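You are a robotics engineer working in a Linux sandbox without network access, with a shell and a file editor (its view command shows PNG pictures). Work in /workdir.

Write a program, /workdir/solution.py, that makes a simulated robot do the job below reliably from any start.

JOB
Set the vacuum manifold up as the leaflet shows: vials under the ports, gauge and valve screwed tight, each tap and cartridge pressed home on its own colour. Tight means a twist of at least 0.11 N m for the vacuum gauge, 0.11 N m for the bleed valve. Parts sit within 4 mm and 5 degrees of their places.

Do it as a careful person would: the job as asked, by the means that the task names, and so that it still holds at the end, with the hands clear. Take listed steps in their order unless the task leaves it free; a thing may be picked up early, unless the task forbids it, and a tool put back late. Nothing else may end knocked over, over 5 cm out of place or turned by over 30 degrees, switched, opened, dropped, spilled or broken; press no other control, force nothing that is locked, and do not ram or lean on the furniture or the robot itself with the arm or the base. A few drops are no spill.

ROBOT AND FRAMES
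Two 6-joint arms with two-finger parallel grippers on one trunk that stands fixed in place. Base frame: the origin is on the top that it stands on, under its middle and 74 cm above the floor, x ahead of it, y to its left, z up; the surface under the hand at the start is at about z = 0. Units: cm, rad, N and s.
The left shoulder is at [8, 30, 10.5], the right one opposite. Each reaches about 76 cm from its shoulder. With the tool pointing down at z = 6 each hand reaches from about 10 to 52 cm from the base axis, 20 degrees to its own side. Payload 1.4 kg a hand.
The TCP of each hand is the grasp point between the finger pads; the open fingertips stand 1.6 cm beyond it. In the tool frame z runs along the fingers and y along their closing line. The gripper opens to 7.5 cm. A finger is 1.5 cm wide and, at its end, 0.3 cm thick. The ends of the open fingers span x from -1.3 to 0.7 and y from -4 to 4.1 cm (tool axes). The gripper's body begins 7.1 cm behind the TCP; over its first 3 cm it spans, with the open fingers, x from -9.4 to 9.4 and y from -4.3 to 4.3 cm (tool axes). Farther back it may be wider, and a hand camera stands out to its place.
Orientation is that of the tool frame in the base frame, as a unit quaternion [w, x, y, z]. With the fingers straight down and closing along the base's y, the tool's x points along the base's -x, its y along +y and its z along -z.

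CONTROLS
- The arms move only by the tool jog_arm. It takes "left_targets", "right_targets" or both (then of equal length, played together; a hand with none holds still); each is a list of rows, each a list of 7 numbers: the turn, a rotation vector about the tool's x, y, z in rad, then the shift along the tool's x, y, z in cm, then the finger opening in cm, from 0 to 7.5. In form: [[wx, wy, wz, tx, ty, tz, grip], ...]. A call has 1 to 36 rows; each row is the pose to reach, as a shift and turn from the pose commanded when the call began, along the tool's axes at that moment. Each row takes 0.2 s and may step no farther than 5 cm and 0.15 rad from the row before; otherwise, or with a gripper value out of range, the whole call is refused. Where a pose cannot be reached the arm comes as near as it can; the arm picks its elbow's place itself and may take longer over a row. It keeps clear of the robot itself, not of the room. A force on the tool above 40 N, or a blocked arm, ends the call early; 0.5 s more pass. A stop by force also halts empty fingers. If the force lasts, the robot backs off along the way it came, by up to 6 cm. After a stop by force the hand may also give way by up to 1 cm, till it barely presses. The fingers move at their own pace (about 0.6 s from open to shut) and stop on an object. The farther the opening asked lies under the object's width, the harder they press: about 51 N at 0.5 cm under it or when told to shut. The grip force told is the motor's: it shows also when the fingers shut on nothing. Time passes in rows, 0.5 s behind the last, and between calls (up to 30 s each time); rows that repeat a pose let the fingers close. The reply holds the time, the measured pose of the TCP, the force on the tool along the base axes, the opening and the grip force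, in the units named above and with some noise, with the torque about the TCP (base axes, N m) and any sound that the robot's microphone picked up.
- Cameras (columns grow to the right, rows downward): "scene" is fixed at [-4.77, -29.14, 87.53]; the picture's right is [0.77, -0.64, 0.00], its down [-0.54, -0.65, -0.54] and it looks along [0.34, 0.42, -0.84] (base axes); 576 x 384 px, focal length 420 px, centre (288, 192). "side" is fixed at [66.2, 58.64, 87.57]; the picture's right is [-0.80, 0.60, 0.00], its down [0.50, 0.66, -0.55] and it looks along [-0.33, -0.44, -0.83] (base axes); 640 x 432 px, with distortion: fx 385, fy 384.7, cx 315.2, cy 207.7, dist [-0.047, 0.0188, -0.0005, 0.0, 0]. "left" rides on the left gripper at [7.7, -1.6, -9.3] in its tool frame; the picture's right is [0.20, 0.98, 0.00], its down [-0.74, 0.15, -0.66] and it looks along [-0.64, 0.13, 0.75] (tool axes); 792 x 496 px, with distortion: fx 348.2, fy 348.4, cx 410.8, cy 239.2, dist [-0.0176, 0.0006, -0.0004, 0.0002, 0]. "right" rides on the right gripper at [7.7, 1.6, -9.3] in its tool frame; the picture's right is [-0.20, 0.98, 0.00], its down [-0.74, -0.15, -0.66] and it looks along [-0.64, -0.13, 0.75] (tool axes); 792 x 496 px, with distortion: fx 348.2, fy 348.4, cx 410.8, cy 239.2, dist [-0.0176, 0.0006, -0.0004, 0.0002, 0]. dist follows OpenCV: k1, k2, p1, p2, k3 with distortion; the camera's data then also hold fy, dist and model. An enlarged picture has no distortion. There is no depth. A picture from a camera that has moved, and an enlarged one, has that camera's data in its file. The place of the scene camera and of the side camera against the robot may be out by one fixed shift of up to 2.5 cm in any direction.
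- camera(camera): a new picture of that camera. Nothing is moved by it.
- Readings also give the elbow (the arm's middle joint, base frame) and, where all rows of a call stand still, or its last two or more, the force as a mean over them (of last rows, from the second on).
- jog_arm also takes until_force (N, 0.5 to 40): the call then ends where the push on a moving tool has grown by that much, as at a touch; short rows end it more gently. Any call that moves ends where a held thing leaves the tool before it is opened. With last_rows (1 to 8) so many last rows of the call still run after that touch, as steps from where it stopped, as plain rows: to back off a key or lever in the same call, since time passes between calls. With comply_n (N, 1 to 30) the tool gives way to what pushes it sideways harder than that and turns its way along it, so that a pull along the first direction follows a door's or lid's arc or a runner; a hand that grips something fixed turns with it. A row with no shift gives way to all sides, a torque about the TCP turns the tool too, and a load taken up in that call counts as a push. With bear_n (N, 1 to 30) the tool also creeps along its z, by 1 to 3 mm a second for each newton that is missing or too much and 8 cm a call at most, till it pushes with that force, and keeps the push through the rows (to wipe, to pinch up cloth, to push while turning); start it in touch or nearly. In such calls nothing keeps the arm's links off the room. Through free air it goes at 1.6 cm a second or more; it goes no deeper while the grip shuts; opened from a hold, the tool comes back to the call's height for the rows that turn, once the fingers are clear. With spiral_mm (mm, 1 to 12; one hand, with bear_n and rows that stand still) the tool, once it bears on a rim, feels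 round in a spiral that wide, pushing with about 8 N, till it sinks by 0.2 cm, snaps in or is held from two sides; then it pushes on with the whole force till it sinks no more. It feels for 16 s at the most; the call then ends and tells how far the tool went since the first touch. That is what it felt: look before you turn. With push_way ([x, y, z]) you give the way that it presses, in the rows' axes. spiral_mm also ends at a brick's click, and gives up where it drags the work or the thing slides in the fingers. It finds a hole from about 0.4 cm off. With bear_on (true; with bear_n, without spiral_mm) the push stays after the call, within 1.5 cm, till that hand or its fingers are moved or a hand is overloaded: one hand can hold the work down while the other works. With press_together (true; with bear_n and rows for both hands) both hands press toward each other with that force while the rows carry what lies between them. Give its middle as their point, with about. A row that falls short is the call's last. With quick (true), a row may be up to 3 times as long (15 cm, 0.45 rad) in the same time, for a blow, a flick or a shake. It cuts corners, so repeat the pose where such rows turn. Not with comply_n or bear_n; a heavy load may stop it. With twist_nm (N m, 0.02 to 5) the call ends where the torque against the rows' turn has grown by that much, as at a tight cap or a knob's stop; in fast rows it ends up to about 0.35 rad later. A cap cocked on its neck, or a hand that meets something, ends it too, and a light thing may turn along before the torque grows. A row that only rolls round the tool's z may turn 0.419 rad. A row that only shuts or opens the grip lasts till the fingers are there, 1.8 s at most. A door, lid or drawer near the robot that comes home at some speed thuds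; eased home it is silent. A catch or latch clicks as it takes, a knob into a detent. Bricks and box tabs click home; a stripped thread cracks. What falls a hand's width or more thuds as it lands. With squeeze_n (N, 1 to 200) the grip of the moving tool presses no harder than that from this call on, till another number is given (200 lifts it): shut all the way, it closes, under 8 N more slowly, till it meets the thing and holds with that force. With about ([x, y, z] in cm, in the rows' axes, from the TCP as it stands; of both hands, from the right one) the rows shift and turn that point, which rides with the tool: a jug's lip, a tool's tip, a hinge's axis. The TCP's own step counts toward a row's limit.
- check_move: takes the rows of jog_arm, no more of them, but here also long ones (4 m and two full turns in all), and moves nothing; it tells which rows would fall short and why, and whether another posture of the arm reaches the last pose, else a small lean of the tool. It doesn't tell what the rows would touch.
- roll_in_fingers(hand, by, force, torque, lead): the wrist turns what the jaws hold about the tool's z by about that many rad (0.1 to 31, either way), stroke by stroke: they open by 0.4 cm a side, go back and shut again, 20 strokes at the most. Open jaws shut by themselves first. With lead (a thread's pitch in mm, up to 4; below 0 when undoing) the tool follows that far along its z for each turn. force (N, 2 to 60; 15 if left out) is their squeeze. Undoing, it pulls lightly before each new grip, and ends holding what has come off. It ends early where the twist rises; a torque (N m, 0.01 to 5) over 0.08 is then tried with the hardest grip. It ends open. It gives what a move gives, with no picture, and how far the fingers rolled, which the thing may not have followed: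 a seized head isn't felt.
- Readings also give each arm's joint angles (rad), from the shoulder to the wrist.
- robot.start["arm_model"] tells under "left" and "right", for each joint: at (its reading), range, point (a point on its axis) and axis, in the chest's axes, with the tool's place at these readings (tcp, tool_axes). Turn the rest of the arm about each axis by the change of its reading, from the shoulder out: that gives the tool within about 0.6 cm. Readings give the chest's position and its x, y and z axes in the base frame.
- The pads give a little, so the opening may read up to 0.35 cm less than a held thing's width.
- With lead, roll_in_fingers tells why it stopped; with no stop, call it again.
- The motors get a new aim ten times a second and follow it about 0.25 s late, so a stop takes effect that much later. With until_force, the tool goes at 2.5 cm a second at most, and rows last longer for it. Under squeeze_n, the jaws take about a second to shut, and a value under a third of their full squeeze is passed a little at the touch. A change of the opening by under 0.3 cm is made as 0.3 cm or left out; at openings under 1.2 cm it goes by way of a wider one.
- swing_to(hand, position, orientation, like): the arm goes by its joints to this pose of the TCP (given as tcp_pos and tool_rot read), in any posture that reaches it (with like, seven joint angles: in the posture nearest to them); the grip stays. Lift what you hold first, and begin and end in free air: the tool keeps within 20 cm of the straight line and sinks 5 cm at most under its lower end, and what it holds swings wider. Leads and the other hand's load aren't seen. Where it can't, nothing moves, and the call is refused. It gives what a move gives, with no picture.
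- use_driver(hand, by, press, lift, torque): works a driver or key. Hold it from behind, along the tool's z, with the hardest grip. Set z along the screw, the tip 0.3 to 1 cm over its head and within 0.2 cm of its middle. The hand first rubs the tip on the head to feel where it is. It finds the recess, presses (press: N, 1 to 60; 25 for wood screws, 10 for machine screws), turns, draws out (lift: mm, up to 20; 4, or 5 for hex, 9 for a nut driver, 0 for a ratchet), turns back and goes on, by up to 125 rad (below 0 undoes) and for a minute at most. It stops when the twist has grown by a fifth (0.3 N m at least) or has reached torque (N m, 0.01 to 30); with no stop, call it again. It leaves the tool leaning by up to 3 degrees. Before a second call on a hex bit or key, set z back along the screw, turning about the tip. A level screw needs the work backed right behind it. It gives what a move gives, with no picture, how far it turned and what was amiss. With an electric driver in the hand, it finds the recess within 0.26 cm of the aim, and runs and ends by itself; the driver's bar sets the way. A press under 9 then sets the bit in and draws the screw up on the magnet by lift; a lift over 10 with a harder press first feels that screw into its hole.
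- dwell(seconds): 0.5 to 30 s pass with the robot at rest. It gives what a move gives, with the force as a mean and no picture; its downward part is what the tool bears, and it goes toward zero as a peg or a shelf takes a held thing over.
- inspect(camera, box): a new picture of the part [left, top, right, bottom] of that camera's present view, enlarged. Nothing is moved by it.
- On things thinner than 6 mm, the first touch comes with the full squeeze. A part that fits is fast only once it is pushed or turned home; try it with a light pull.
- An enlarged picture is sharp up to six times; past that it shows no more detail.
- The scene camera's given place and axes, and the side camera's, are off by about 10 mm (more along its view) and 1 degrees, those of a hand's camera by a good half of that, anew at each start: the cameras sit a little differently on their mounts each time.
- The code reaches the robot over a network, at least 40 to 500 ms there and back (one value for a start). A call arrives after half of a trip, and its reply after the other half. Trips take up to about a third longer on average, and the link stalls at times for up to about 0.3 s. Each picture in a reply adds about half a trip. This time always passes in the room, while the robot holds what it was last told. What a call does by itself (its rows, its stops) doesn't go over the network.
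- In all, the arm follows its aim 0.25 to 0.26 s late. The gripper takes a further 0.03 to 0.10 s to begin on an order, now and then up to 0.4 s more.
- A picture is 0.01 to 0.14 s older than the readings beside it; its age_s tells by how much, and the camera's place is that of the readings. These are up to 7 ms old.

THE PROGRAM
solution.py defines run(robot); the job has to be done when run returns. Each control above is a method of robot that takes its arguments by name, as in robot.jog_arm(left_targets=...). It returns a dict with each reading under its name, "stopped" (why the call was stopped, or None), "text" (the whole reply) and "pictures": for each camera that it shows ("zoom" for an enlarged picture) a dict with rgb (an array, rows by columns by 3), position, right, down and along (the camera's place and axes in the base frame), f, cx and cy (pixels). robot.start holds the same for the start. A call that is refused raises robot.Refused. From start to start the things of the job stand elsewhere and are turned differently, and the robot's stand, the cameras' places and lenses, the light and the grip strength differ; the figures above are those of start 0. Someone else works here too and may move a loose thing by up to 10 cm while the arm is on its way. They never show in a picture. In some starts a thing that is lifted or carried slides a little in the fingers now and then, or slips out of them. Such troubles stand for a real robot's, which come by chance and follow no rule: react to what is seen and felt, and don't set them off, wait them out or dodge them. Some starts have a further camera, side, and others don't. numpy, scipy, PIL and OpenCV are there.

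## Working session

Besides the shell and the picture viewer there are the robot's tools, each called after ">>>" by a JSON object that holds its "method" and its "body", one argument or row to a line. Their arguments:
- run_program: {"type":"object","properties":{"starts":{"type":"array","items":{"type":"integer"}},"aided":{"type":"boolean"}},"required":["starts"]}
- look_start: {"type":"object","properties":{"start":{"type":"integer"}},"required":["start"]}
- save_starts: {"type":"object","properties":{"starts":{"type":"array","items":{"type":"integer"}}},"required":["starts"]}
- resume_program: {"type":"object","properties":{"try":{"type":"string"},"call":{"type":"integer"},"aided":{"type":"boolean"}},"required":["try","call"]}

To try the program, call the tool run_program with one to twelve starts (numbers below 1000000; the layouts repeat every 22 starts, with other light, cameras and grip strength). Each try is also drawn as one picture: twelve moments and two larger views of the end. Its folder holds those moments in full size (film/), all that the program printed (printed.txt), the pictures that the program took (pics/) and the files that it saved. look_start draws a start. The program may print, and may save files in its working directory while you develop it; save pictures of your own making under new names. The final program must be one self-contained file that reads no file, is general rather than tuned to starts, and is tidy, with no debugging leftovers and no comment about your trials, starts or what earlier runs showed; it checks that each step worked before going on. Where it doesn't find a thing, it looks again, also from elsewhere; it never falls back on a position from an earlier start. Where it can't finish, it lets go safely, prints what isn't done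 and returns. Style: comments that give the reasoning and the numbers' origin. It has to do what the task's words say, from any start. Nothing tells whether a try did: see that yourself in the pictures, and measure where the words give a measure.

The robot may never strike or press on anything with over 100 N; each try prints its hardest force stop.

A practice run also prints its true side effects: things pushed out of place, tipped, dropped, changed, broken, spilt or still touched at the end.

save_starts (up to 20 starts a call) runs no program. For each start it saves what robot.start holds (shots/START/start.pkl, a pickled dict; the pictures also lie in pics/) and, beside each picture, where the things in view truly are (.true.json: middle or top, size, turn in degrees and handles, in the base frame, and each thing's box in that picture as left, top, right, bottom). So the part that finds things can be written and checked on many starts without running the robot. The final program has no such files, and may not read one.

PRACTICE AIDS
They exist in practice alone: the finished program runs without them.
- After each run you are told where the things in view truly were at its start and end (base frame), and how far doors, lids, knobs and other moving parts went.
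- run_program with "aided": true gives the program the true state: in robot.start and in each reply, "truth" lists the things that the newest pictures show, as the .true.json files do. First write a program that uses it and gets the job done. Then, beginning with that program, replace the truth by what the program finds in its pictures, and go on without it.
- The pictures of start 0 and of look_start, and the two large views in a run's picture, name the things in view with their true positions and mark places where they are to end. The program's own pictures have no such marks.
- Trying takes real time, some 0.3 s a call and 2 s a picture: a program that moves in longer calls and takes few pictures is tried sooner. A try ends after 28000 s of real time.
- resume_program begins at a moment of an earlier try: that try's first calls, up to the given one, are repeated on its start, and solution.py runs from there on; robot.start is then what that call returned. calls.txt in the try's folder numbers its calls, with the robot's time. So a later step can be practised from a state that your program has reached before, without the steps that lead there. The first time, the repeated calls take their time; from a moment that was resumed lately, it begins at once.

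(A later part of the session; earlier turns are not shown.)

```bash
cd /workdir/src; cat e_world.py; cat ../dev/t14.py; cat ../dev/t13.py; cat ../dev/all2.sh
```

```text
from d_calib import *  #dev


# ======================================================================================
# The things on the bench, the hand as a cloud of balls, and the room between them
# ======================================================================================

class Thing:
    """Something on the bench. pose is None while it is not known where it is."""

    def __init__(self, name, shape, kind=None, colour=None):
        self.name, self.shape, self.kind, self.colour = name, shape, kind or name, colour
        self.holder = self.grip = None      # the arm that has it, and the tool's pose in the thing's frame
        self.width = 0.0                    # between the jaws that hold it
        self.misses = 0                     # tries to set it in, since it was taken up
        self.presses = self.snaps = 0       # tries to push it home, and the snaps that were heard in them
        self.cleared = 0                    # so many pops had been heard when it was last pushed with full force
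        self.regrips = 0                    # times that it was put down on the way
        self.stuck = 0                      # times that no grip on it was found
        self.pose = self.mark = self.last_pose = None
        self.failed = []                    # hands and tool poses with which a try went wrong
        self.score = 0.0                    # the share of its edges that showed when it was found

    @property
    def pose(self):
        return self._pose

    @pose.setter
    def pose(self, M):
        self._pose, self.solids = None, []
        if M is not None:
            self._pose = self.last_pose = trued(M)
            self.solids = self.shape.placed(self._pose)

    def balls(self):
        """Balls (x, y, z, radius) that fill its solids, or for a plate line its rim."""
        out = []
        for s in self.shape.solids:
            a, b, h = s.half
            if not s.is_round:
                r = min(h, 0.5)
                P = rectangle(span(max(a - r, 0)), span(max(b - r, 0)), r - h, int(a * 2) + 1, int(b * 2) + 1, corner=-0.2)
            elif h < 0.6 * a:
                r = max(h, 0.2)
                P = circle(0, 0, 0, max(a - r, 0), 10)
            else:
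                r, P = a, line([0, 0, min(a / 2 - h, -0.01)], [0, 0, max(h - a / 2, 0.01)], int(2 * h / a))
            out.append(np.c_[apply(s.M, P[:, :3]), np.full(len(P), r)])
        return np.vstack(out)


# A finger's outline, measured in the hand's own pictures: z, its edge toward -x, and its thickness there.
# The other edge is straight, at x = 0.74, and the pad is flat.
FINGER = np.array([[-6.7, -9.4, 2.4], [-5.5, -9.4, 2.4], [-3.7, -5.0, 1.6], [-1.5, -2.8, 0.7], [0.1, -1.35, 0.42],
                   [1.07, -0.54, 0.27], [TIP, -0.3, 0.25]])
FINGER_BACK = 0.74


def finger_balls():
    """One finger, with its pad in the plane y = 0."""
    out, z = [], TIP - 0.125
    while z > -6:
        edge, thick = (np.interp(z, FINGER[:, 0], FINGER[:, k]) for k in (1, 2))
        r = thick / 2
        count = 2 + int((FINGER_BACK - edge - thick) / max(thick, 0.4))
        out += [(x, r, z, r) for x in np.linspace(edge + r, FINGER_BACK - r, count)]
        if r > 0.25:        # the balls round the edges off: put the edges back
            out += [(edge + 0.1, 0.1, z, 0.1), (FINGER_BACK - 0.1, thick - 0.1, z, 0.1), (FINGER_BACK - 0.1, 0.1, z, 0.1)]
        z -= 0.3 + 0.3 * thick
    return np.array(out)


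FINGER_BALLS = finger_balls()


@functools.lru_cache(maxsize=64)
def hand_balls(side, opening):
    """Fingers, rail, motor and camera. What is far from the fingertips is made fatter, as it errs more."""
    y = -2.0 * SIDES[side]
    rail = [(x, v, -7.9, 1.5) for x in np.linspace(-8.5, -0.3, 6) for v in np.linspace(-3.2, 3.2, 5)]
    motor = [(-4.4, 0, z, 3.6) for z in (-11.5, -14, -16.6)] + [(-8.3, v, -10, 1.8) for v in (-1.5, 1.5)]
    camera = [(x, y + v, z, 1.6) for x, z in ((8.6, -10.5), (9.7, -11.5), (8.6, -12.2)) for v in (-1.1, 1.1)]
    stalk = [(x, y * x / 9, -12, 2.0) for x in (0.5, 3, 5.5)]
    fingers = [(FINGER_BALLS + [0, opening / 2, 0, 0]) * [1, s, 1, 1] for s in (-1, 1)]
    balls = np.vstack([*fingers, rail, motor, camera, stalk])
    balls[:, 3] += 0.03 * np.maximum(-1.5 - balls[:, 2], 0)
    return balls


@functools.lru_cache(maxsize=64)
def hand_solids(opening):
    """What of the hand hides things from a camera."""
    out = [box((-9.6, 0.8), span(4), (-9, -6.7)), cone(-20, -9, 3.2, x=-4.4)]
    for z0, z1 in ((0.5, TIP), (-0.3, 0.5), (-1.5, -0.3), (-2.6, -1.5), (-3.8, -2.6), (-6.7, -3.8)):
        edge, thick = (np.interp(z0, FINGER[:, 0], FINGER[:, k]) for k in (1, 2))
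        out += [box((edge, FINGER_BACK), span(thick / 2, s * (opening + thick) / 2), (z0, z1)) for s in (-1, 1)]
    return out


def room_between(solids, P, radii, cap):
    """The least gap, up to cap, between the solids and each set of balls (P: sets x balls x 3)."""
    least = np.full(P.shape[:2], float(cap)).ravel()
    points, reach = P.reshape(-1, 3), np.tile(radii, len(P))
    low, high = (points - reach[:, None] - cap).T.copy(), (points + reach[:, None] + cap).T.copy()
    first, last = low.min(1, initial=np.inf), high.max(1, initial=-np.inf)
    for s in solids:
        a, b = s.centre - s.extent, s.centre + s.extent
        if (a < last).all() and (b > first).all():
            near = np.flatnonzero((low[2] < b[2]) & (low[1] < b[1]) & (high[1] > a[1]))
            near = near[(low[0, near] < b[0]) & (high[0, near] > a[0]) & (high[2, near] > a[2])]
            if len(near):
                least[near] = np.minimum(least[near], s.gap(points[near]) - reach[near])
    return least.reshape(P.shape[:2]).min(1)


LINK_RADIUS = 4.6
# Round the upper arm, the forearm and the wrist. The forearm is felt to lean on things that are 7 cm from its axis.
LINK_BALLS = np.r_[np.full(4, 5.5), np.full(6, 7.2), 5.4]


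def furniture():
    """The arms' feet and plates, and the scene camera's stand, as the side camera shows them."""
    out = [cone(0, 7, 6.5), cone(7, 90, 5.5), rod(np.array([0, 0, 5.0]), np.array([-6, -6, 60]), 5)]
    for s in SIDES.values():
        out += [box((1, 10.8), span(10.5, 30 * s), (0, 1)), cone(0, 14, 5.2, x=6, y=30 * s)]
    return out


class World:
    def __init__(self):
        self.things, self.arms, self.fixed = {}, {}, furniture()

    def add(self, thing):
        self.things[thing.name] = thing
        return thing

    def solids(self, but=()):
        return [s for t in self.things.values() if t not in but and t.holder is None for s in t.solids]

    def opaque(self, but=()):
        return [s for t in self.things.values() if t not in but and t.holder is None
                and t.kind not in ("tank", "vial", "unseen") for s in t.solids]

    def screens(self, picture, but=()):
        """All that can hide a thing in this picture."""
        return picture.robot + self.opaque(but)

    def room(self, arm, Q, opening, cap=1.0, but=(), load=None):
        """The least gap round the arm in each of the postures Q, and the height of the hand's lowest point.
        but: things that do not count; an arm among them counts as parked. load: balls that it carries (tool frame)."""
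        F = arm.model.frames(Q)
        balls = hand_balls(arm.side, round(float(opening), 1))
        balls = balls if load is None else np.vstack([balls, load])
        P = apply(F[-1], balls[:, :3])
        shoulder, elbow, wrist, hand = (F[k][:, None, :3, 3] for k in (1, 2, 3, 4))
        t = np.linspace(0, 1, 7)[:, None]
        links = np.concatenate([shoulder + t[3:] * (elbow - shoulder), elbow + t[1:] * (wrist - elbow), hand], 1)
        others = [s for other in self.arms.values() if other is not arm
                  for q in ([other.parked] if other in but else [other.q, *other.planned]) for s in other.berth(q)]
        solids = self.fixed + others + self.solids(but)
        gap = room_between(solids, np.concatenate([P, links], 1), np.r_[balls[:, 3], LINK_BALLS], cap)
        # The hand, and above all its camera, can also meet its own arm.
        big = (balls[:, 3] > 1) & (balls[:, 3] < 3)
        for a, b, size in ((shoulder, elbow, LINK_RADIUS), (elbow, wrist, LINK_RADIUS - 1)):
            along = np.clip(((P[:, big] - a) * (b - a)).sum(2) / ((b - a) ** 2).sum(2), 0, 1)
            own = norm(P[:, big] - a - along[..., None] * (b - a), axis=2) - balls[big, 3] - size
            gap = np.minimum(gap, np.where(own.min(1) < 0, own.min(1), cap))
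        return gap, (P[..., 2] - balls[:, 3] - 0.2 * (balls[:, 3] > 1)).min(1)
from r2 import *
import json
S=make(15); arm=S.arms['left']
def q_of(n):
    d=json.load(open(f'../runs/019_start81/pics/{n}_left.json')); C=np.eye(4); C[:3,:3]=np.array([d['right'],d['down'],d['along']]).T; C[:3,3]=d['position']
    return inverse('left',trued(C)@inv(MOUNTS['left']))
for n in (123,128,137): q,r=q_of(n); print(n,q,r,forward('left',q)[:3,3],forward('left',q)[:3,2],forward('left',q)[:3,0])
print(Q_LOW,Q_HIGH)
S.rack.pose=S.places[S.rack].pose; print('handle',apply(S.rack.pose,[0,1.28,8.77]))
q=q_of(137)[0]; M=arm.model.tool(q); print(M[:3,3])
for share in (0,0.7,20):
    way=unit(EZ-share*M[:3,2]); Q,reach=arm.model.solve(shift(np.outer(np.arange(-2,6,0.7),way))@M)
    print(share,'reach',reach.round(2),'\n gap',S.world.room(arm,Q,5.2,1.5)[0].round(2))
# the clean build, on the fake robot, from the stuck states
import r2
from r2 import *
from t9 import case
import importlib.util
spec=importlib.util.spec_from_file_location('sol','/workdir/solution.py'); sol=importlib.util.module_from_spec(spec); spec.loader.exec_module(sol)
sol.paint_on=lambda *a:1
r2.Job=sol.Job; r2.Trouble=sol.Trouble
run,name=sys.argv[1:3]
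old,p=case(run,name); S=make(int(run.split('start')[1])%22,old)
S.built=[S.world.things[t.name] for t in old.built]; S.tank_is_settled=True; S.sounds.snaps=sum(t.kind in PRESSED for t in S.built)
def seek(p): print('seek',p.name); p.pose=p.last_pose
S.seek=seek
S.work(); S.withdraw(); print('LEFT',[p.name for x in S.left() for p in x])
#!/bin/bash
L="${@:-$(seq 0 21)}"
echo $L | tr ' ' '\n' | xargs -P2 -I{} sh -c 'python r2.py {} > /tmp/r2_{}.txt 2>&1'
for n in $L; do echo "== $n: $(grep -c '\] stage' /tmp/r2_$n.txt) stages; $(tail -1 /tmp/r2_$n.txt | cut -c1-150)"; grep "TROUBLE" /tmp/r2_$n.txt | cut -d']' -f2 | sort | uniq -c | sort -rn | head -4 | cut -c1-120; done
```

```bash
cd /workdir; grep -n "let_go\|draw_off" src/*.py; head -20 runs/019_start81/printed.txt; sed -n 120,145p runs/019_start81/calls.txt | cut -c1-260; cd dev; python t14.py
```

```text
src/k_hands.py:188:    def let_go(self, arm, M=None, spare=0.45):
src/k_hands.py:194:        self.draw_off(arm, thing)
src/k_hands.py:196:    def draw_off(self, arm, thing):
src/k_hands.py:219:        self.let_go(arm, M)
src/k_hands.py:262:            self.draw_off(arm, thing)
src/k_hands.py:271:        self.let_go(arm, thing.pose)
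src/m_job.py:62:                self.let_go(arm, upright @ inv(part.grip))
src/m_job.py:95:            self.let_go(arm, shift(0, 0, 0.35) @ self.aim_for(arm, arm.tool) @ inv(arm.load.grip))
src/m_job.py:164:                self.draw_off(arm, part)
src/m_job.py:344:            self.draw_off(arm, tank)
src/m_job.py:417:        self.let_go(arm, self.aim_for(arm, arm.tool) @ inv(part.grip))
Taking the rack with the left hand.
The rack is in its place.
Taking the vial 1 with the left hand.
Trying anew: the vial 1 is not where it was seen
Taking the vial 2 with the left hand.
Trying anew: the vial 2 is not where it was seen
Taking the vial 3 with the right hand.
Trying anew: the manifold is not where it was seen
Trying anew: the manifold was not found
Trying anew: the manifold is not where it was seen
Trying anew: the manifold was not found
Putting the vial 3 down, to take it anew.
Taking the vial 3 with the left hand.
Trying anew: the manifold is not where it was seen
Trying anew: the manifold was not found
Trying anew: the manifold is not where it was seen
Trying anew: the manifold was not found
Putting the vial 3 down, to take it anew.
Taking the vial 3 with the left hand.
Trying anew: the manifold is not where it was seen
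120 302.7 s jog_arm
121 303.8 s jog_arm
122 305.6 s jog_arm
123 306.6 s jog_arm
124 309.1 s jog_arm
125 310.9 s jog_arm
126 311.1 s inspect
127 317.1 s jog_arm
128 322.4 s jog_arm
129 328.5 s jog_arm
130 328.7 s inspect
131 330.9 s jog_arm
132 331.0 s inspect
133 331.2 s inspect
134 332.8 s jog_arm
135 332.9 s inspect
136 333.2 s inspect
137 338.7 s jog_arm
138 341.8 s jog_arm
139 341.9 s camera
140 349.9 s jog_arm
141 352.6 s jog_arm
142 352.7 s camera
143 355.9 s jog_arm
144 356.0 s camera
145 362.8 s jog_arm
123 [-0.69 -0.06  1.61  1.32 -0.22 -0.65] 0.2166460488024673 [28.16 12.86 19.05] [ 0.34 -0.   -0.94] [-0.94  0.01 -0.34]
128 [-0.69 -0.11  1.75  1.21 -0.23 -0.64] 0.32654778796153927 [27.98 13.37 16.94] [ 0.36 -0.01 -0.93] [-0.93  0.02 -0.36]
137 [-0.7  -0.1   2.02  0.92 -0.24 -0.64] 0.6132306378435166 [28.36 12.83  9.9 ] [ 0.37 -0.01 -0.93] [-0.93  0.02 -0.37]
[-2.58 -1.53  0.04 -1.53 -1.53 -2.06] [2.58 2.06 3.05 1.53 1.53 2.06]
handle [28.05 13.12  9.48]
[28.25 12.83  9.5 ]
0 reach [0.69 0.67 0.64 0.61 0.58 0.55 0.53 0.5  0.47 0.44 0.42 0.39] 
 gap [0.28 0.28 0.28 0.28 0.28 0.32 0.86 1.5  1.5  1.5  1.5  1.5 ]
0.7 reach [0.7  0.67 0.64 0.61 0.58 0.55 0.52 0.5  0.47 0.44 0.41 0.38] 
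 gap [0.27 0.27 0.28 0.28 0.28 0.32 0.84 1.49 1.5  1.5  1.5  1.5 ]
20 reach [0.69 0.67 0.64 0.61 0.58 0.55 0.52 0.5  0.47 0.44 0.41 0.38] 
 gap [0.27 0.26 0.27 0.28 0.29 0.31 0.76 1.41 1.5  1.5  1.5  1.5 ]
```

```bash
cd /workdir; cat src/l_fit.py; cat dev/r2.py
```

```text
from k_hands import *  #dev


# ======================================================================================
# Setting a part into its place, watched by both hands' cameras
# ======================================================================================

PRESSED = ("tap", "cartridge")
FASTENED = ("gauge", "valve", *PRESSED)
# The glass shows too faintly to aim a plate within its play of 0.16 cm. So it goes in as a lid goes into a box: one corner
# dips in, slides to the end wall, its long side is let in and slides to the long wall, and then the rest is let in.
# For each stage: how far that corner is past its place, along and across; the two slopes; its height over the rim.
DIP = np.array([[-0.7, -0.7, 0.06, 0.12, 0.7], [-0.7, -0.7, 0.06, 0.12, -0.7], [0.4, -0.7, 0.06, 0.12, -0.7],
                [0.4, -0.7, 0, 0.12, -0.7], [0.15, 0.45, 0, 0.12, -0.7], [0.15, 0.45, 0, 0, -1.1]])
CORNERS = np.array([[10.3 * s, 4.8 * t, 0] for s in (-1, 1) for t in (-1, 1)])


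class Displaced(Trouble):
    """The manifold has to be found anew."""


class Place:
    """Where a part belongs: on base, at seat in that thing's frame. marks: the things that show where the seat is.
    Heights above the seat: at depth its foot meets the mouth, and at lift it is free. Lower than inside, and no farther
    aside than play, it has found the hole."""

    def __init__(self, base, seat, inside, play, depth, lift, marks):
        self.base, self.seat, self.marks = base, seat, marks
        self.inside, self.play, self.depth, self.lift = inside, play, depth, lift

    @property
    def pose(self):
        return self.base.pose @ self.seat


class Sight:
    """A part's pose in its seat's frame, the marks that were seen, and how well each of the two cameras showed it."""

    def __init__(self, offset, marks=(), own=0.0, watcher=0.0):
        self.marks, self.found, self.sure = marks, max(own, watcher) > 0, watcher > 0.45 or own > 0.7
        self.aside, self.height = norm(offset[:2, 3]), offset[2, 3]
        self.tilt, self.turn = angle_between(offset[:3, 2], EZ), abs(yaw_of(offset))


# Three twists are unknown: of a part in the jaws, of the manifold, and of the watcher's camera against the holder's.
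# x: their mean. P: their covariance. scores: of the fits that have gone into it, by thing and camera.
Belief = collections.namedtuple("Belief", "x P scores")


class Fitter(Hands):
    def __init__(self, robot):
        super().__init__(robot)
        self.built, self.manifold_is_fresh = [self.tank], False
        self.make_places()

    def make_places(self):
        tank, rack, cover = self.tank, self.rack, self.cover
        self.places = {rack: Place(tank, shift(0, 0, TANK_FLOOR), 8.6, 0.9, TANK_TOP - TANK_FLOOR, 10.4, [tank]),
                       cover: Place(tank, shift(0, 0, TANK_TOP - COVER_UNDER), 1.1, 0.9, COVER_UNDER, 3.5, [tank, rack])}
        for vial, tap, cartridge, port in zip(self.vials, self.taps, self.cartridges, PORTS):
            self.places[vial] = Place(rack, shift(*port, VIAL_SEAT), 3.5, 0.45, RACK_TOP - VIAL_SEAT, 9.5, [rack])
            self.places[tap] = Place(cover, flat(*port, -PI / 2, PORT_TOP - 0.63), 0.42, 0.25, 0.63, 2.1, [cover])
            # A cartridge is so tight that a light touch leaves it in the tap's funnel, which is 0.23 cm wider than its tip.
            self.places[cartridge] = Place(tap, shift(0, 0, 3.58 - 0.85), 0.95, 0.19, 0.85, 2.3, [cover, tap])
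        for fitting in self.fittings:       # a thread sinks in so little that its place has to tell
            self.places[fitting] = Place(cover, shift(*BOSSES[fitting.kind], BOSS_TOP - SCREWED_IN), 0.52, 0.2, 0.56, 2.1, [cover])

    def move_manifold(self, move):
        for thing in self.built:
            thing.pose = move @ thing.pose

    def watch(self, arm, part, tools):
        """Bring the other hand to where its camera shows the part's place, while this one goes through these poses."""
        place = self.places[part]
        if part.kind in KINDS:
            P = apply(place.pose, EZ * place.depth) + np.r_[np.outer([0.25, 0.8, 1.5, 2.2], EZ), circle(0, 0, 0.1, 1.2, 4)[:, :3]]
        else:
            P = apply(self.tank.pose, rectangle(span(11.5), span(6), TANK_TOP + 0.3, 4, 2)[:, :3])
        arm.planned = list(arm.model.solve(np.array(tools))[0])
        own = unit(arm.model.camera(arm.planned[0])[:3, 3] - P.mean(0)) * [1, 1, 0]

        def merit(sides):
            # This hand's camera cannot tell how far along its view a thing lies; the watcher has to, from the side.
            across = np.abs(np.cross(sides, own)[:, 2]) / max(norm(own), 0.3)
            lowest = 0.2 if part.kind in KINDS else 0.45        # only from above does a plate show how it is turned
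            return (0.35 + across) * (1 - 0.4 * sides[:, 2] ** 2) * np.clip((sides[:, 2] - lowest) / 0.1 + 1, 0, 1)

        try:
            self.post(arm.mate, P, arm.solids(arm.planned[0]) + self.world.fixed + self.world.opaque([part]), merit)
        finally:
            arm.planned = []

    def believe(self, belief, arm, part, M, thing, picture, far=0.0, pivot=0.0):
        """Narrow a belief down by the fit of one thing to one picture, as a Kalman filter does.
        M: where the part was thought to be. pivot: start the fit as if the part had turned so far between the pads."""
        (x, P, scores), place = belief, self.places[part]
        start = M if thing is part else thing.pose
        J, to_thing = np.zeros((6, 18)), adjoint(inv(start) @ place.pose)
        J[:, :6] = np.eye(6) * (thing is part)
        J[:, 6:12], J[:, 12:] = to_thing * (thing is not part), to_thing * (picture.side != arm.side)
        expected = start @ from_twist(J @ x)
        # One picture is not to be believed beyond the shapes' own errors: 1 % in depth, 0.015 cm across.
        aim = middle_of(part, M) if thing is part else apply(place.pose, EZ * place.depth)
        ray = aim - picture.pose[:3, 3]
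        noise = spread(0.7 if thing.kind in KINDS else 0.15, [0.015, 0.015, 0.008 * norm(ray)])
        S = J @ P @ J.T + covariance_in(start, frame(ray, [0.3, 0.5, 0.1], aim), noise)
        covers = part.holder is arm and thing is not part and part.kind != "vial"
        guess = expected @ part.grip @ shift(PAD) @ turn(EY, pivot) @ shift(-PAD) @ inv(part.grip) if pivot else expected
        result = self.sought(thing, guess, picture, S, far, 0.8 if thing is part else 0.5,
                             part.shape.placed(M @ from_twist(x[:6])) * covers)
        change = to_twist(inv(expected) @ result.pose)
        surprise = change @ np.linalg.solve(S, change)
        # The farther a fit lies from what was expected, the better it has to be.
        if result.score < 0.3 + min(surprise / 80, 0.2) or result.seen <= 12:
            return belief
        gain = P @ J.T @ np.linalg.inv(S)
        P = P - gain @ (S - np.linalg.inv(np.linalg.inv(S) + result.info)) @ gain.T
        return Belief(x + gain @ change, P, {**scores, (thing, picture.side): result.score})

    def measure(self, arm, part, loose=1.0):
        """Picture the part and its place from both hands, and tell how it stands against its seat."""
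        place, held = self.places[part], part.holder is arm
        seat, mouth = place.pose, apply(place.pose, EZ * place.depth)
        M = arm.tool @ inv(part.grip) if held else part.pose
        if part.kind in KINDS:
            view = np.array([mouth, middle_of(part, M), M[:3, 3]])
            own, other = self.close_up(arm, view, 2.5), self.close_up(arm.mate, view, 3.5)
        else:
            own, other = self.eyes.take(arm), self.eyes.take(arm.mate, mouth, 13)
        M = arm.model.tool(own.q) @ inv(part.grip) if held else M
        P = np.zeros((18, 18))
        standing = spread(3 if part.kind in KINDS else 1.2, [0.1, 0.1, 0.3])
        P[:6, :6] = covariance_in(np.eye(4), part.grip, IN_JAWS * loose) if held else standing
        P[6:12, 6:12], P[12:, 12:] = spread([0.4, 0.4, 1], [0.25, 0.25, 0.15]) * loose, spread(0.4, 0.25)
        marked = Belief(np.zeros(18), P, {})
        for picture, mark in itertools.product((own, other), place.marks):
            marked = self.believe(marked, arm, part, M, mark, picture, 1.5 * (mark is place.marks[0]))

        def with_part(belief, first, second, *search):
            return self.believe(self.believe(belief, arm, part, M, part, first, *search), arm, part, M, part, second)

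        def scores(belief):
            return [belief.scores.get((part, picture.side), 0) for picture in (own, other)]

        best = with_part(marked, own, other)
        # A camera that looks along a part can be taken in. Then the watcher is asked first, with a wider search.
        P = marked.P.copy()
        P[:6, :6] *= 2.5 / loose
        for pivot, enough in ((0, 0.8), (0.15, 0.6), (-0.15, 0.6), (0.3, 0.5), (-0.3, 0.5))[:5 if held else 1]:
            if part.kind in KINDS and min(scores(best)) < enough:
                again = with_part(marked._replace(P=P), other, own, 1.0, pivot)
                best = again if sum(scores(again)) > sum(scores(best)) + 0.12 else best
        x = best.x
        self.move_manifold(seat @ from_twist(x[6:12]) @ inv(seat))
        if held:
            part.grip = trued(inv(from_twist(x[:6])) @ part.grip)
        else:
            part.pose = M @ from_twist(x[:6])
        offset = inv(place.pose) @ M @ from_twist(x[:6])
        log("   measure", "part", np.array(scores(best)), *(f"{m.kind} {np.array([best.scores.get((m, p.side), 0) for p in (own, other)])}" for m in place.marks), "grip", tw(x[:6]), "base", tw(x[6:12]), "cam", tw(x[12:]), "\n        offset", offset[:3, 3], "tilt", np.degrees(offset[:2, 2]).round(1), "yaw", round(np.degrees(yaw_of(offset)), 1))  #dev
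        return Sight(offset, {thing for thing, _ in best.scores} - {part}, *scores(best))

    def aim_for(self, arm, tool):
        """The tool pose that puts the load on its seat. A round part keeps the turn that it has at the pose tool."""
        part = arm.load
        seat = self.places[part].pose
        if part.kind in KINDS:
            seat = seat @ turn(EZ, yaw_of(inv(seat) @ tool @ inv(part.grip)))
        return seat @ part.grip

    def from_seat(self, arm):
        """Where the load's foot is in the frame of its seat, by the joints' readings."""
        return (inv(self.places[arm.load].pose) @ arm.tool @ inv(arm.load.grip))[:3, 3]

    def line_up(self, arm, tool):
        """Carry the load to just over its place. Returns the tool's pose at the seat, and the rise to the hover."""
        part, place = arm.load, self.places[arm.load]
        self.reach(arm, shift(0, 0, place.lift) @ tool)
        self.check_load(arm)
        hover = shift(0, 0, min(place.lift, place.depth + 1.4))
        self.watch(arm, part, [hover @ tool, tool])
        # It may have slid on the way. These long things would meet the tank before the cameras have told that.
        seen = part.kind not in FASTENED and self.look_at_load(arm)
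        for k in range(3):
            tool = self.aim_for(arm, tool)
            if norm(arm.miss(hover @ tool, inv(part.grip)[:3, 3])) > 0.4:
                arm.move(hover @ tool, 0.6)
            sight = self.measure(arm, part)
            self.check_load(arm)
            seen = seen or sight.found or self.look_at_load(arm)
            if sight.marks and seen and sight.aside < 0.5 and sight.tilt < 0.06 and sight.height > place.depth + 0.5:
                break
            if not sight.marks and k == 0:
                self.watch(arm, part, [hover @ tool, tool])
            elif not sight.marks and (part.kind in KINDS or not self.manifold_is_fresh):
                raise Displaced("the manifold is not where it was seen")
            elif not sight.marks:
                break
        if not seen or self.from_seat(arm)[2] < place.depth + 0.2:
            raise Trouble(f"the {part.name} cannot be held over its place")
        return tool, hover

    def dip(self, arm, corner):
        """The postures that work a plate into the tank, this corner first, and their least room to the joints' limits."""
        place, (s, t) = self.places[arm.load], np.sign(corner[:2])
        x, y, along, across, z = (np.interp(np.arange(21) / 4, np.arange(6), column) for column in DIP.T)
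        M = shift(corner + np.c_[s * x, t * y, place.depth + z]) @ pose(rot(np.c_[-t * across, s * along, 0 * z])) @ shift(-corner)
        Q, reach = arm.model.solve(place.pose @ M @ arm.load.grip)
        return np.clip(Q, Q_LOW, Q_HIGH), reach.min()

    def lower_plate(self, arm, tool):
        """Set the rack into the tank, or the cover onto it."""
        plate, place = arm.load, self.places[arm.load]
        tool, hover = self.line_up(arm, tool)
        for corner in sorted(CORNERS, key=lambda corner: -self.dip(arm, corner)[1])[:3]:
            Q = self.dip(arm, corner)[0]
            arm.move(arm.model.tool(Q[0]), 0.6)
            arm.follow(Q, False)
            self.look_at_load(arm)      # where it has landed on the rim, it has turned in the jaws
            offset = inv(place.pose) @ arm.tool @ inv(plate.grip)
            log("   dip", corner[:2], "reach", round(self.dip(arm, corner)[1], 2), "corners", apply(offset, CORNERS)[:, 2] - place.depth, "at", offset[:2, 3], round(np.degrees(yaw_of(offset)), 1), "force", arm.force)  #dev
            if apply(offset, CORNERS)[:, 2].max() < place.depth - 0.45:
                # It now bears on two walls, and so tells best where the tank stands.
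                self.move_manifold(place.pose @ flat(*offset[:2, 3] - 0.1 * np.sign(corner[:2]), yaw_of(offset)) @ inv(place.pose))
                if self.sink(arm, 0):
                    return
            arm.move(hover @ self.aim_for(arm, tool), 0.6, False)
            self.measure(arm, plate)
        self.manifold_is_fresh = False
        raise Displaced(f"the {plate.name} does not go in")

    def sink(self, arm, lowest):
        """Lower the load that has entered its place, by stages, so that it bears with little force where it catches."""
        foot, caught = inv(arm.load.grip)[:3, 3], 0
        while caught < 3:
            height = max(self.from_seat(arm)[2] - 2.5, lowest)
            aim = shift(0, 0, height - 0.2 * (height == 0)) @ self.aim_for(arm, arm.tool)
            arm.move(aim, 0.45, False)
            self.check_load(arm)
            log("   sink", round(height, 2), self.from_seat(arm), "force", arm.force)  #dev
            if self.from_seat(arm)[2] > height + 0.6:
                caught += 1
                above = shift(0, 0, self.from_seat(arm)[2] + 0.6) @ self.aim_for(arm, arm.tool)
                arm.move(above, 0.45, False)
                arm.settle(above, foot, 0.08, 3, 0.15, False)
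            elif height == lowest:
                return True
        return False

    def set_in(self, arm, tool, confirm=lambda arm: True):
        """Lower the load's foot into its hole. confirm: a last test of whether it is there.

        A descent ends about 0.12 cm off and the holes take a part from about 0.2 cm off, so now and then it lands
        on the rim. That does no harm: the cameras tell where it has landed, and it is lifted and lowered again."""
        part, place = arm.load, self.places[arm.load]
        pops, drift, hindered = len(self.sounds.pops), np.zeros(3), 0
        tool, hover = self.line_up(arm, tool)
        for k in range(8):
            tool, foot = self.aim_for(arm, tool), inv(part.grip)[:3, 3]
            # Should the cameras be wrong alike each time, later tries feel round the aim.
            aim = shift(0.2 * (k > 2) * np.array([np.cos(2.4 * k), np.sin(2.4 * k), 0]) - drift) @ tool
            if k:
                arm.move(hover @ aim, 0.6, False)
            start = arm.settle(hover @ aim, foot, 0.08, 4, 0.15)
            if norm(start[:2]) > 0.4:       # a free arm gets nearer than that: if it fails twice, this grip will not do
                hindered += 1
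                log("   hindered", start, arm.force)  #dev
                if hindered < 2:
                    continue
                part.misses += 1
                break
            arm.move(shift(0, 0, place.inside - 0.8) @ aim, 0.35, False)
            drift += 0.4 * (arm.miss(aim, foot) - start - drift) * [1, 1, 0]
            left = self.from_seat(arm)
            log("   peck", k, "start", start, "left", left, "force", arm.force)  #dev
            self.check_load(arm)
            if part.kind == "vial" and left[2] < place.inside - 0.2:        # it cannot be so low outside its hole
                return
            sight = self.measure(arm, part, 0.5)
            if len(self.sounds.pops) > pops:
                break
            # Where the cameras cannot see the part well, only the last tries are left to chance.
            if sight.height < place.inside and sight.aside < place.play and (sight.sure or k > 3) and confirm(arm):
                return
        arm.move(shift(0, 0, place.lift) @ tool, 0.6, False)
        raise Trouble(f"the {part.name} does not go in")
# offline smoke test of the job: stored survey + a fake robot; pictures tell nothing
from fake import *
from sv import *
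from m_job import *
import m_job,k_hands; k_hands.paint_on=lambda *a:1
m_job.save=lambda *a:0; STATE.update(until=1e9,short=False)
class F2(Fake):
    def inspect(s,camera,box):
        r=s.camera(camera); return dict(pictures=dict(zoom=r['pictures'][camera]))
    def jog_arm(s,**k):
        r=Fake.jog_arm(s,**k); side='left' if 'left_targets' in k else 'right'
        if r[side+'_opening']==0: r[side+'_opening']=s.now[side+'_opening']=s.job.now.width
        return r
    def put(s,side,M):
        r=Fake.put(s,side,M)
        if hasattr(s,'job') and s.job.arms[side].load is not None:
            q=inverse(side,M)[0]; q=q-s.job.arms[side].bearing(q); old=s.last.get(side,q); q=np.clip(np.clip(old,q-LAG[:,0],q+LAG[:,0]),Q_LOW,Q_HIGH); s.now[side+'_joint angles']=reading_of(side,q)
        s.last[side]=joints_of(side,s.now[side+'_joint angles']); return dict(s.now)
    last={}
    def roll_in_fingers(s,**k): return dict(s.now)
def make(n,old=None):
    old=old or restore(f'/workdir/dev/sv/{n}.pkl'); F=F2(n); S=Job(Tap(F)); F.job=S; S.survey=S.eyes.survey=old.survey; S.calibrating=False
    for s,a in S.arms.items(): a.model=old.survey.arms[s]; a.anchor(old.arms[s].q)
    for k,t in old.world.things.items(): S.world.things[k].pose=t.pose
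    for t in S.parts:
        if t.pose is not None: t.pose=shift(0,0,max(KINDS[t.kind].rests[:,1].min()-.08-middle_of(t)[2],0))@t.pose
    S.unseen.pose=None; S.walls.pose=S.holders.pose
    S.sought=lambda thing,M,*a:Fit(M,np.eye(6)*1e4,100,.9)
    S.arms["right"].parked[0] = np.interp(S.walls.pose[1, 3], [-35, -27, -10], [-1, -0.6, 0])
    grasp=S.grasp
    def t2(arm,thing,*c): S.now=thing; return grasp(arm,thing,*c)
    S.grasp=t2; S.now=S.tank
    def s2(p):
        angle,arm,grip=S.best_stroke(p); log('   strokes',arm.side,round(angle,2),np.degrees(angle_between(grip[:3,2],-EZ)).round())
        tools=shift(p.pose[:3,3])@turn(EZ,[0,-angle/2,-angle])@grip; S.reach(arm,shift(0,0,2.5)@tools[0],6); S.watch(arm,p,tools); p.pose=S.places[p].pose; S.done(p)
    S.screw=s2
    for a in S.arms.values():
        def push(f,*x,a=a):
            if f[0]>2: a.move(shift(0,0,-S.from_seat(a)[2])@a.tool); S.sounds.snaps+=f[0]>20
        a.push=push
    S.seek_manifold=lambda:0
    def seek(p): raise Trouble('not found')
    S.seek=seek
    return S
if __name__=='__main__':
    for n in map(int,sys.argv[1:]): S=make(n); S.work(); S.withdraw(); log('END',[p.name for x in S.steps() for p in x if p not in S.built])
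```

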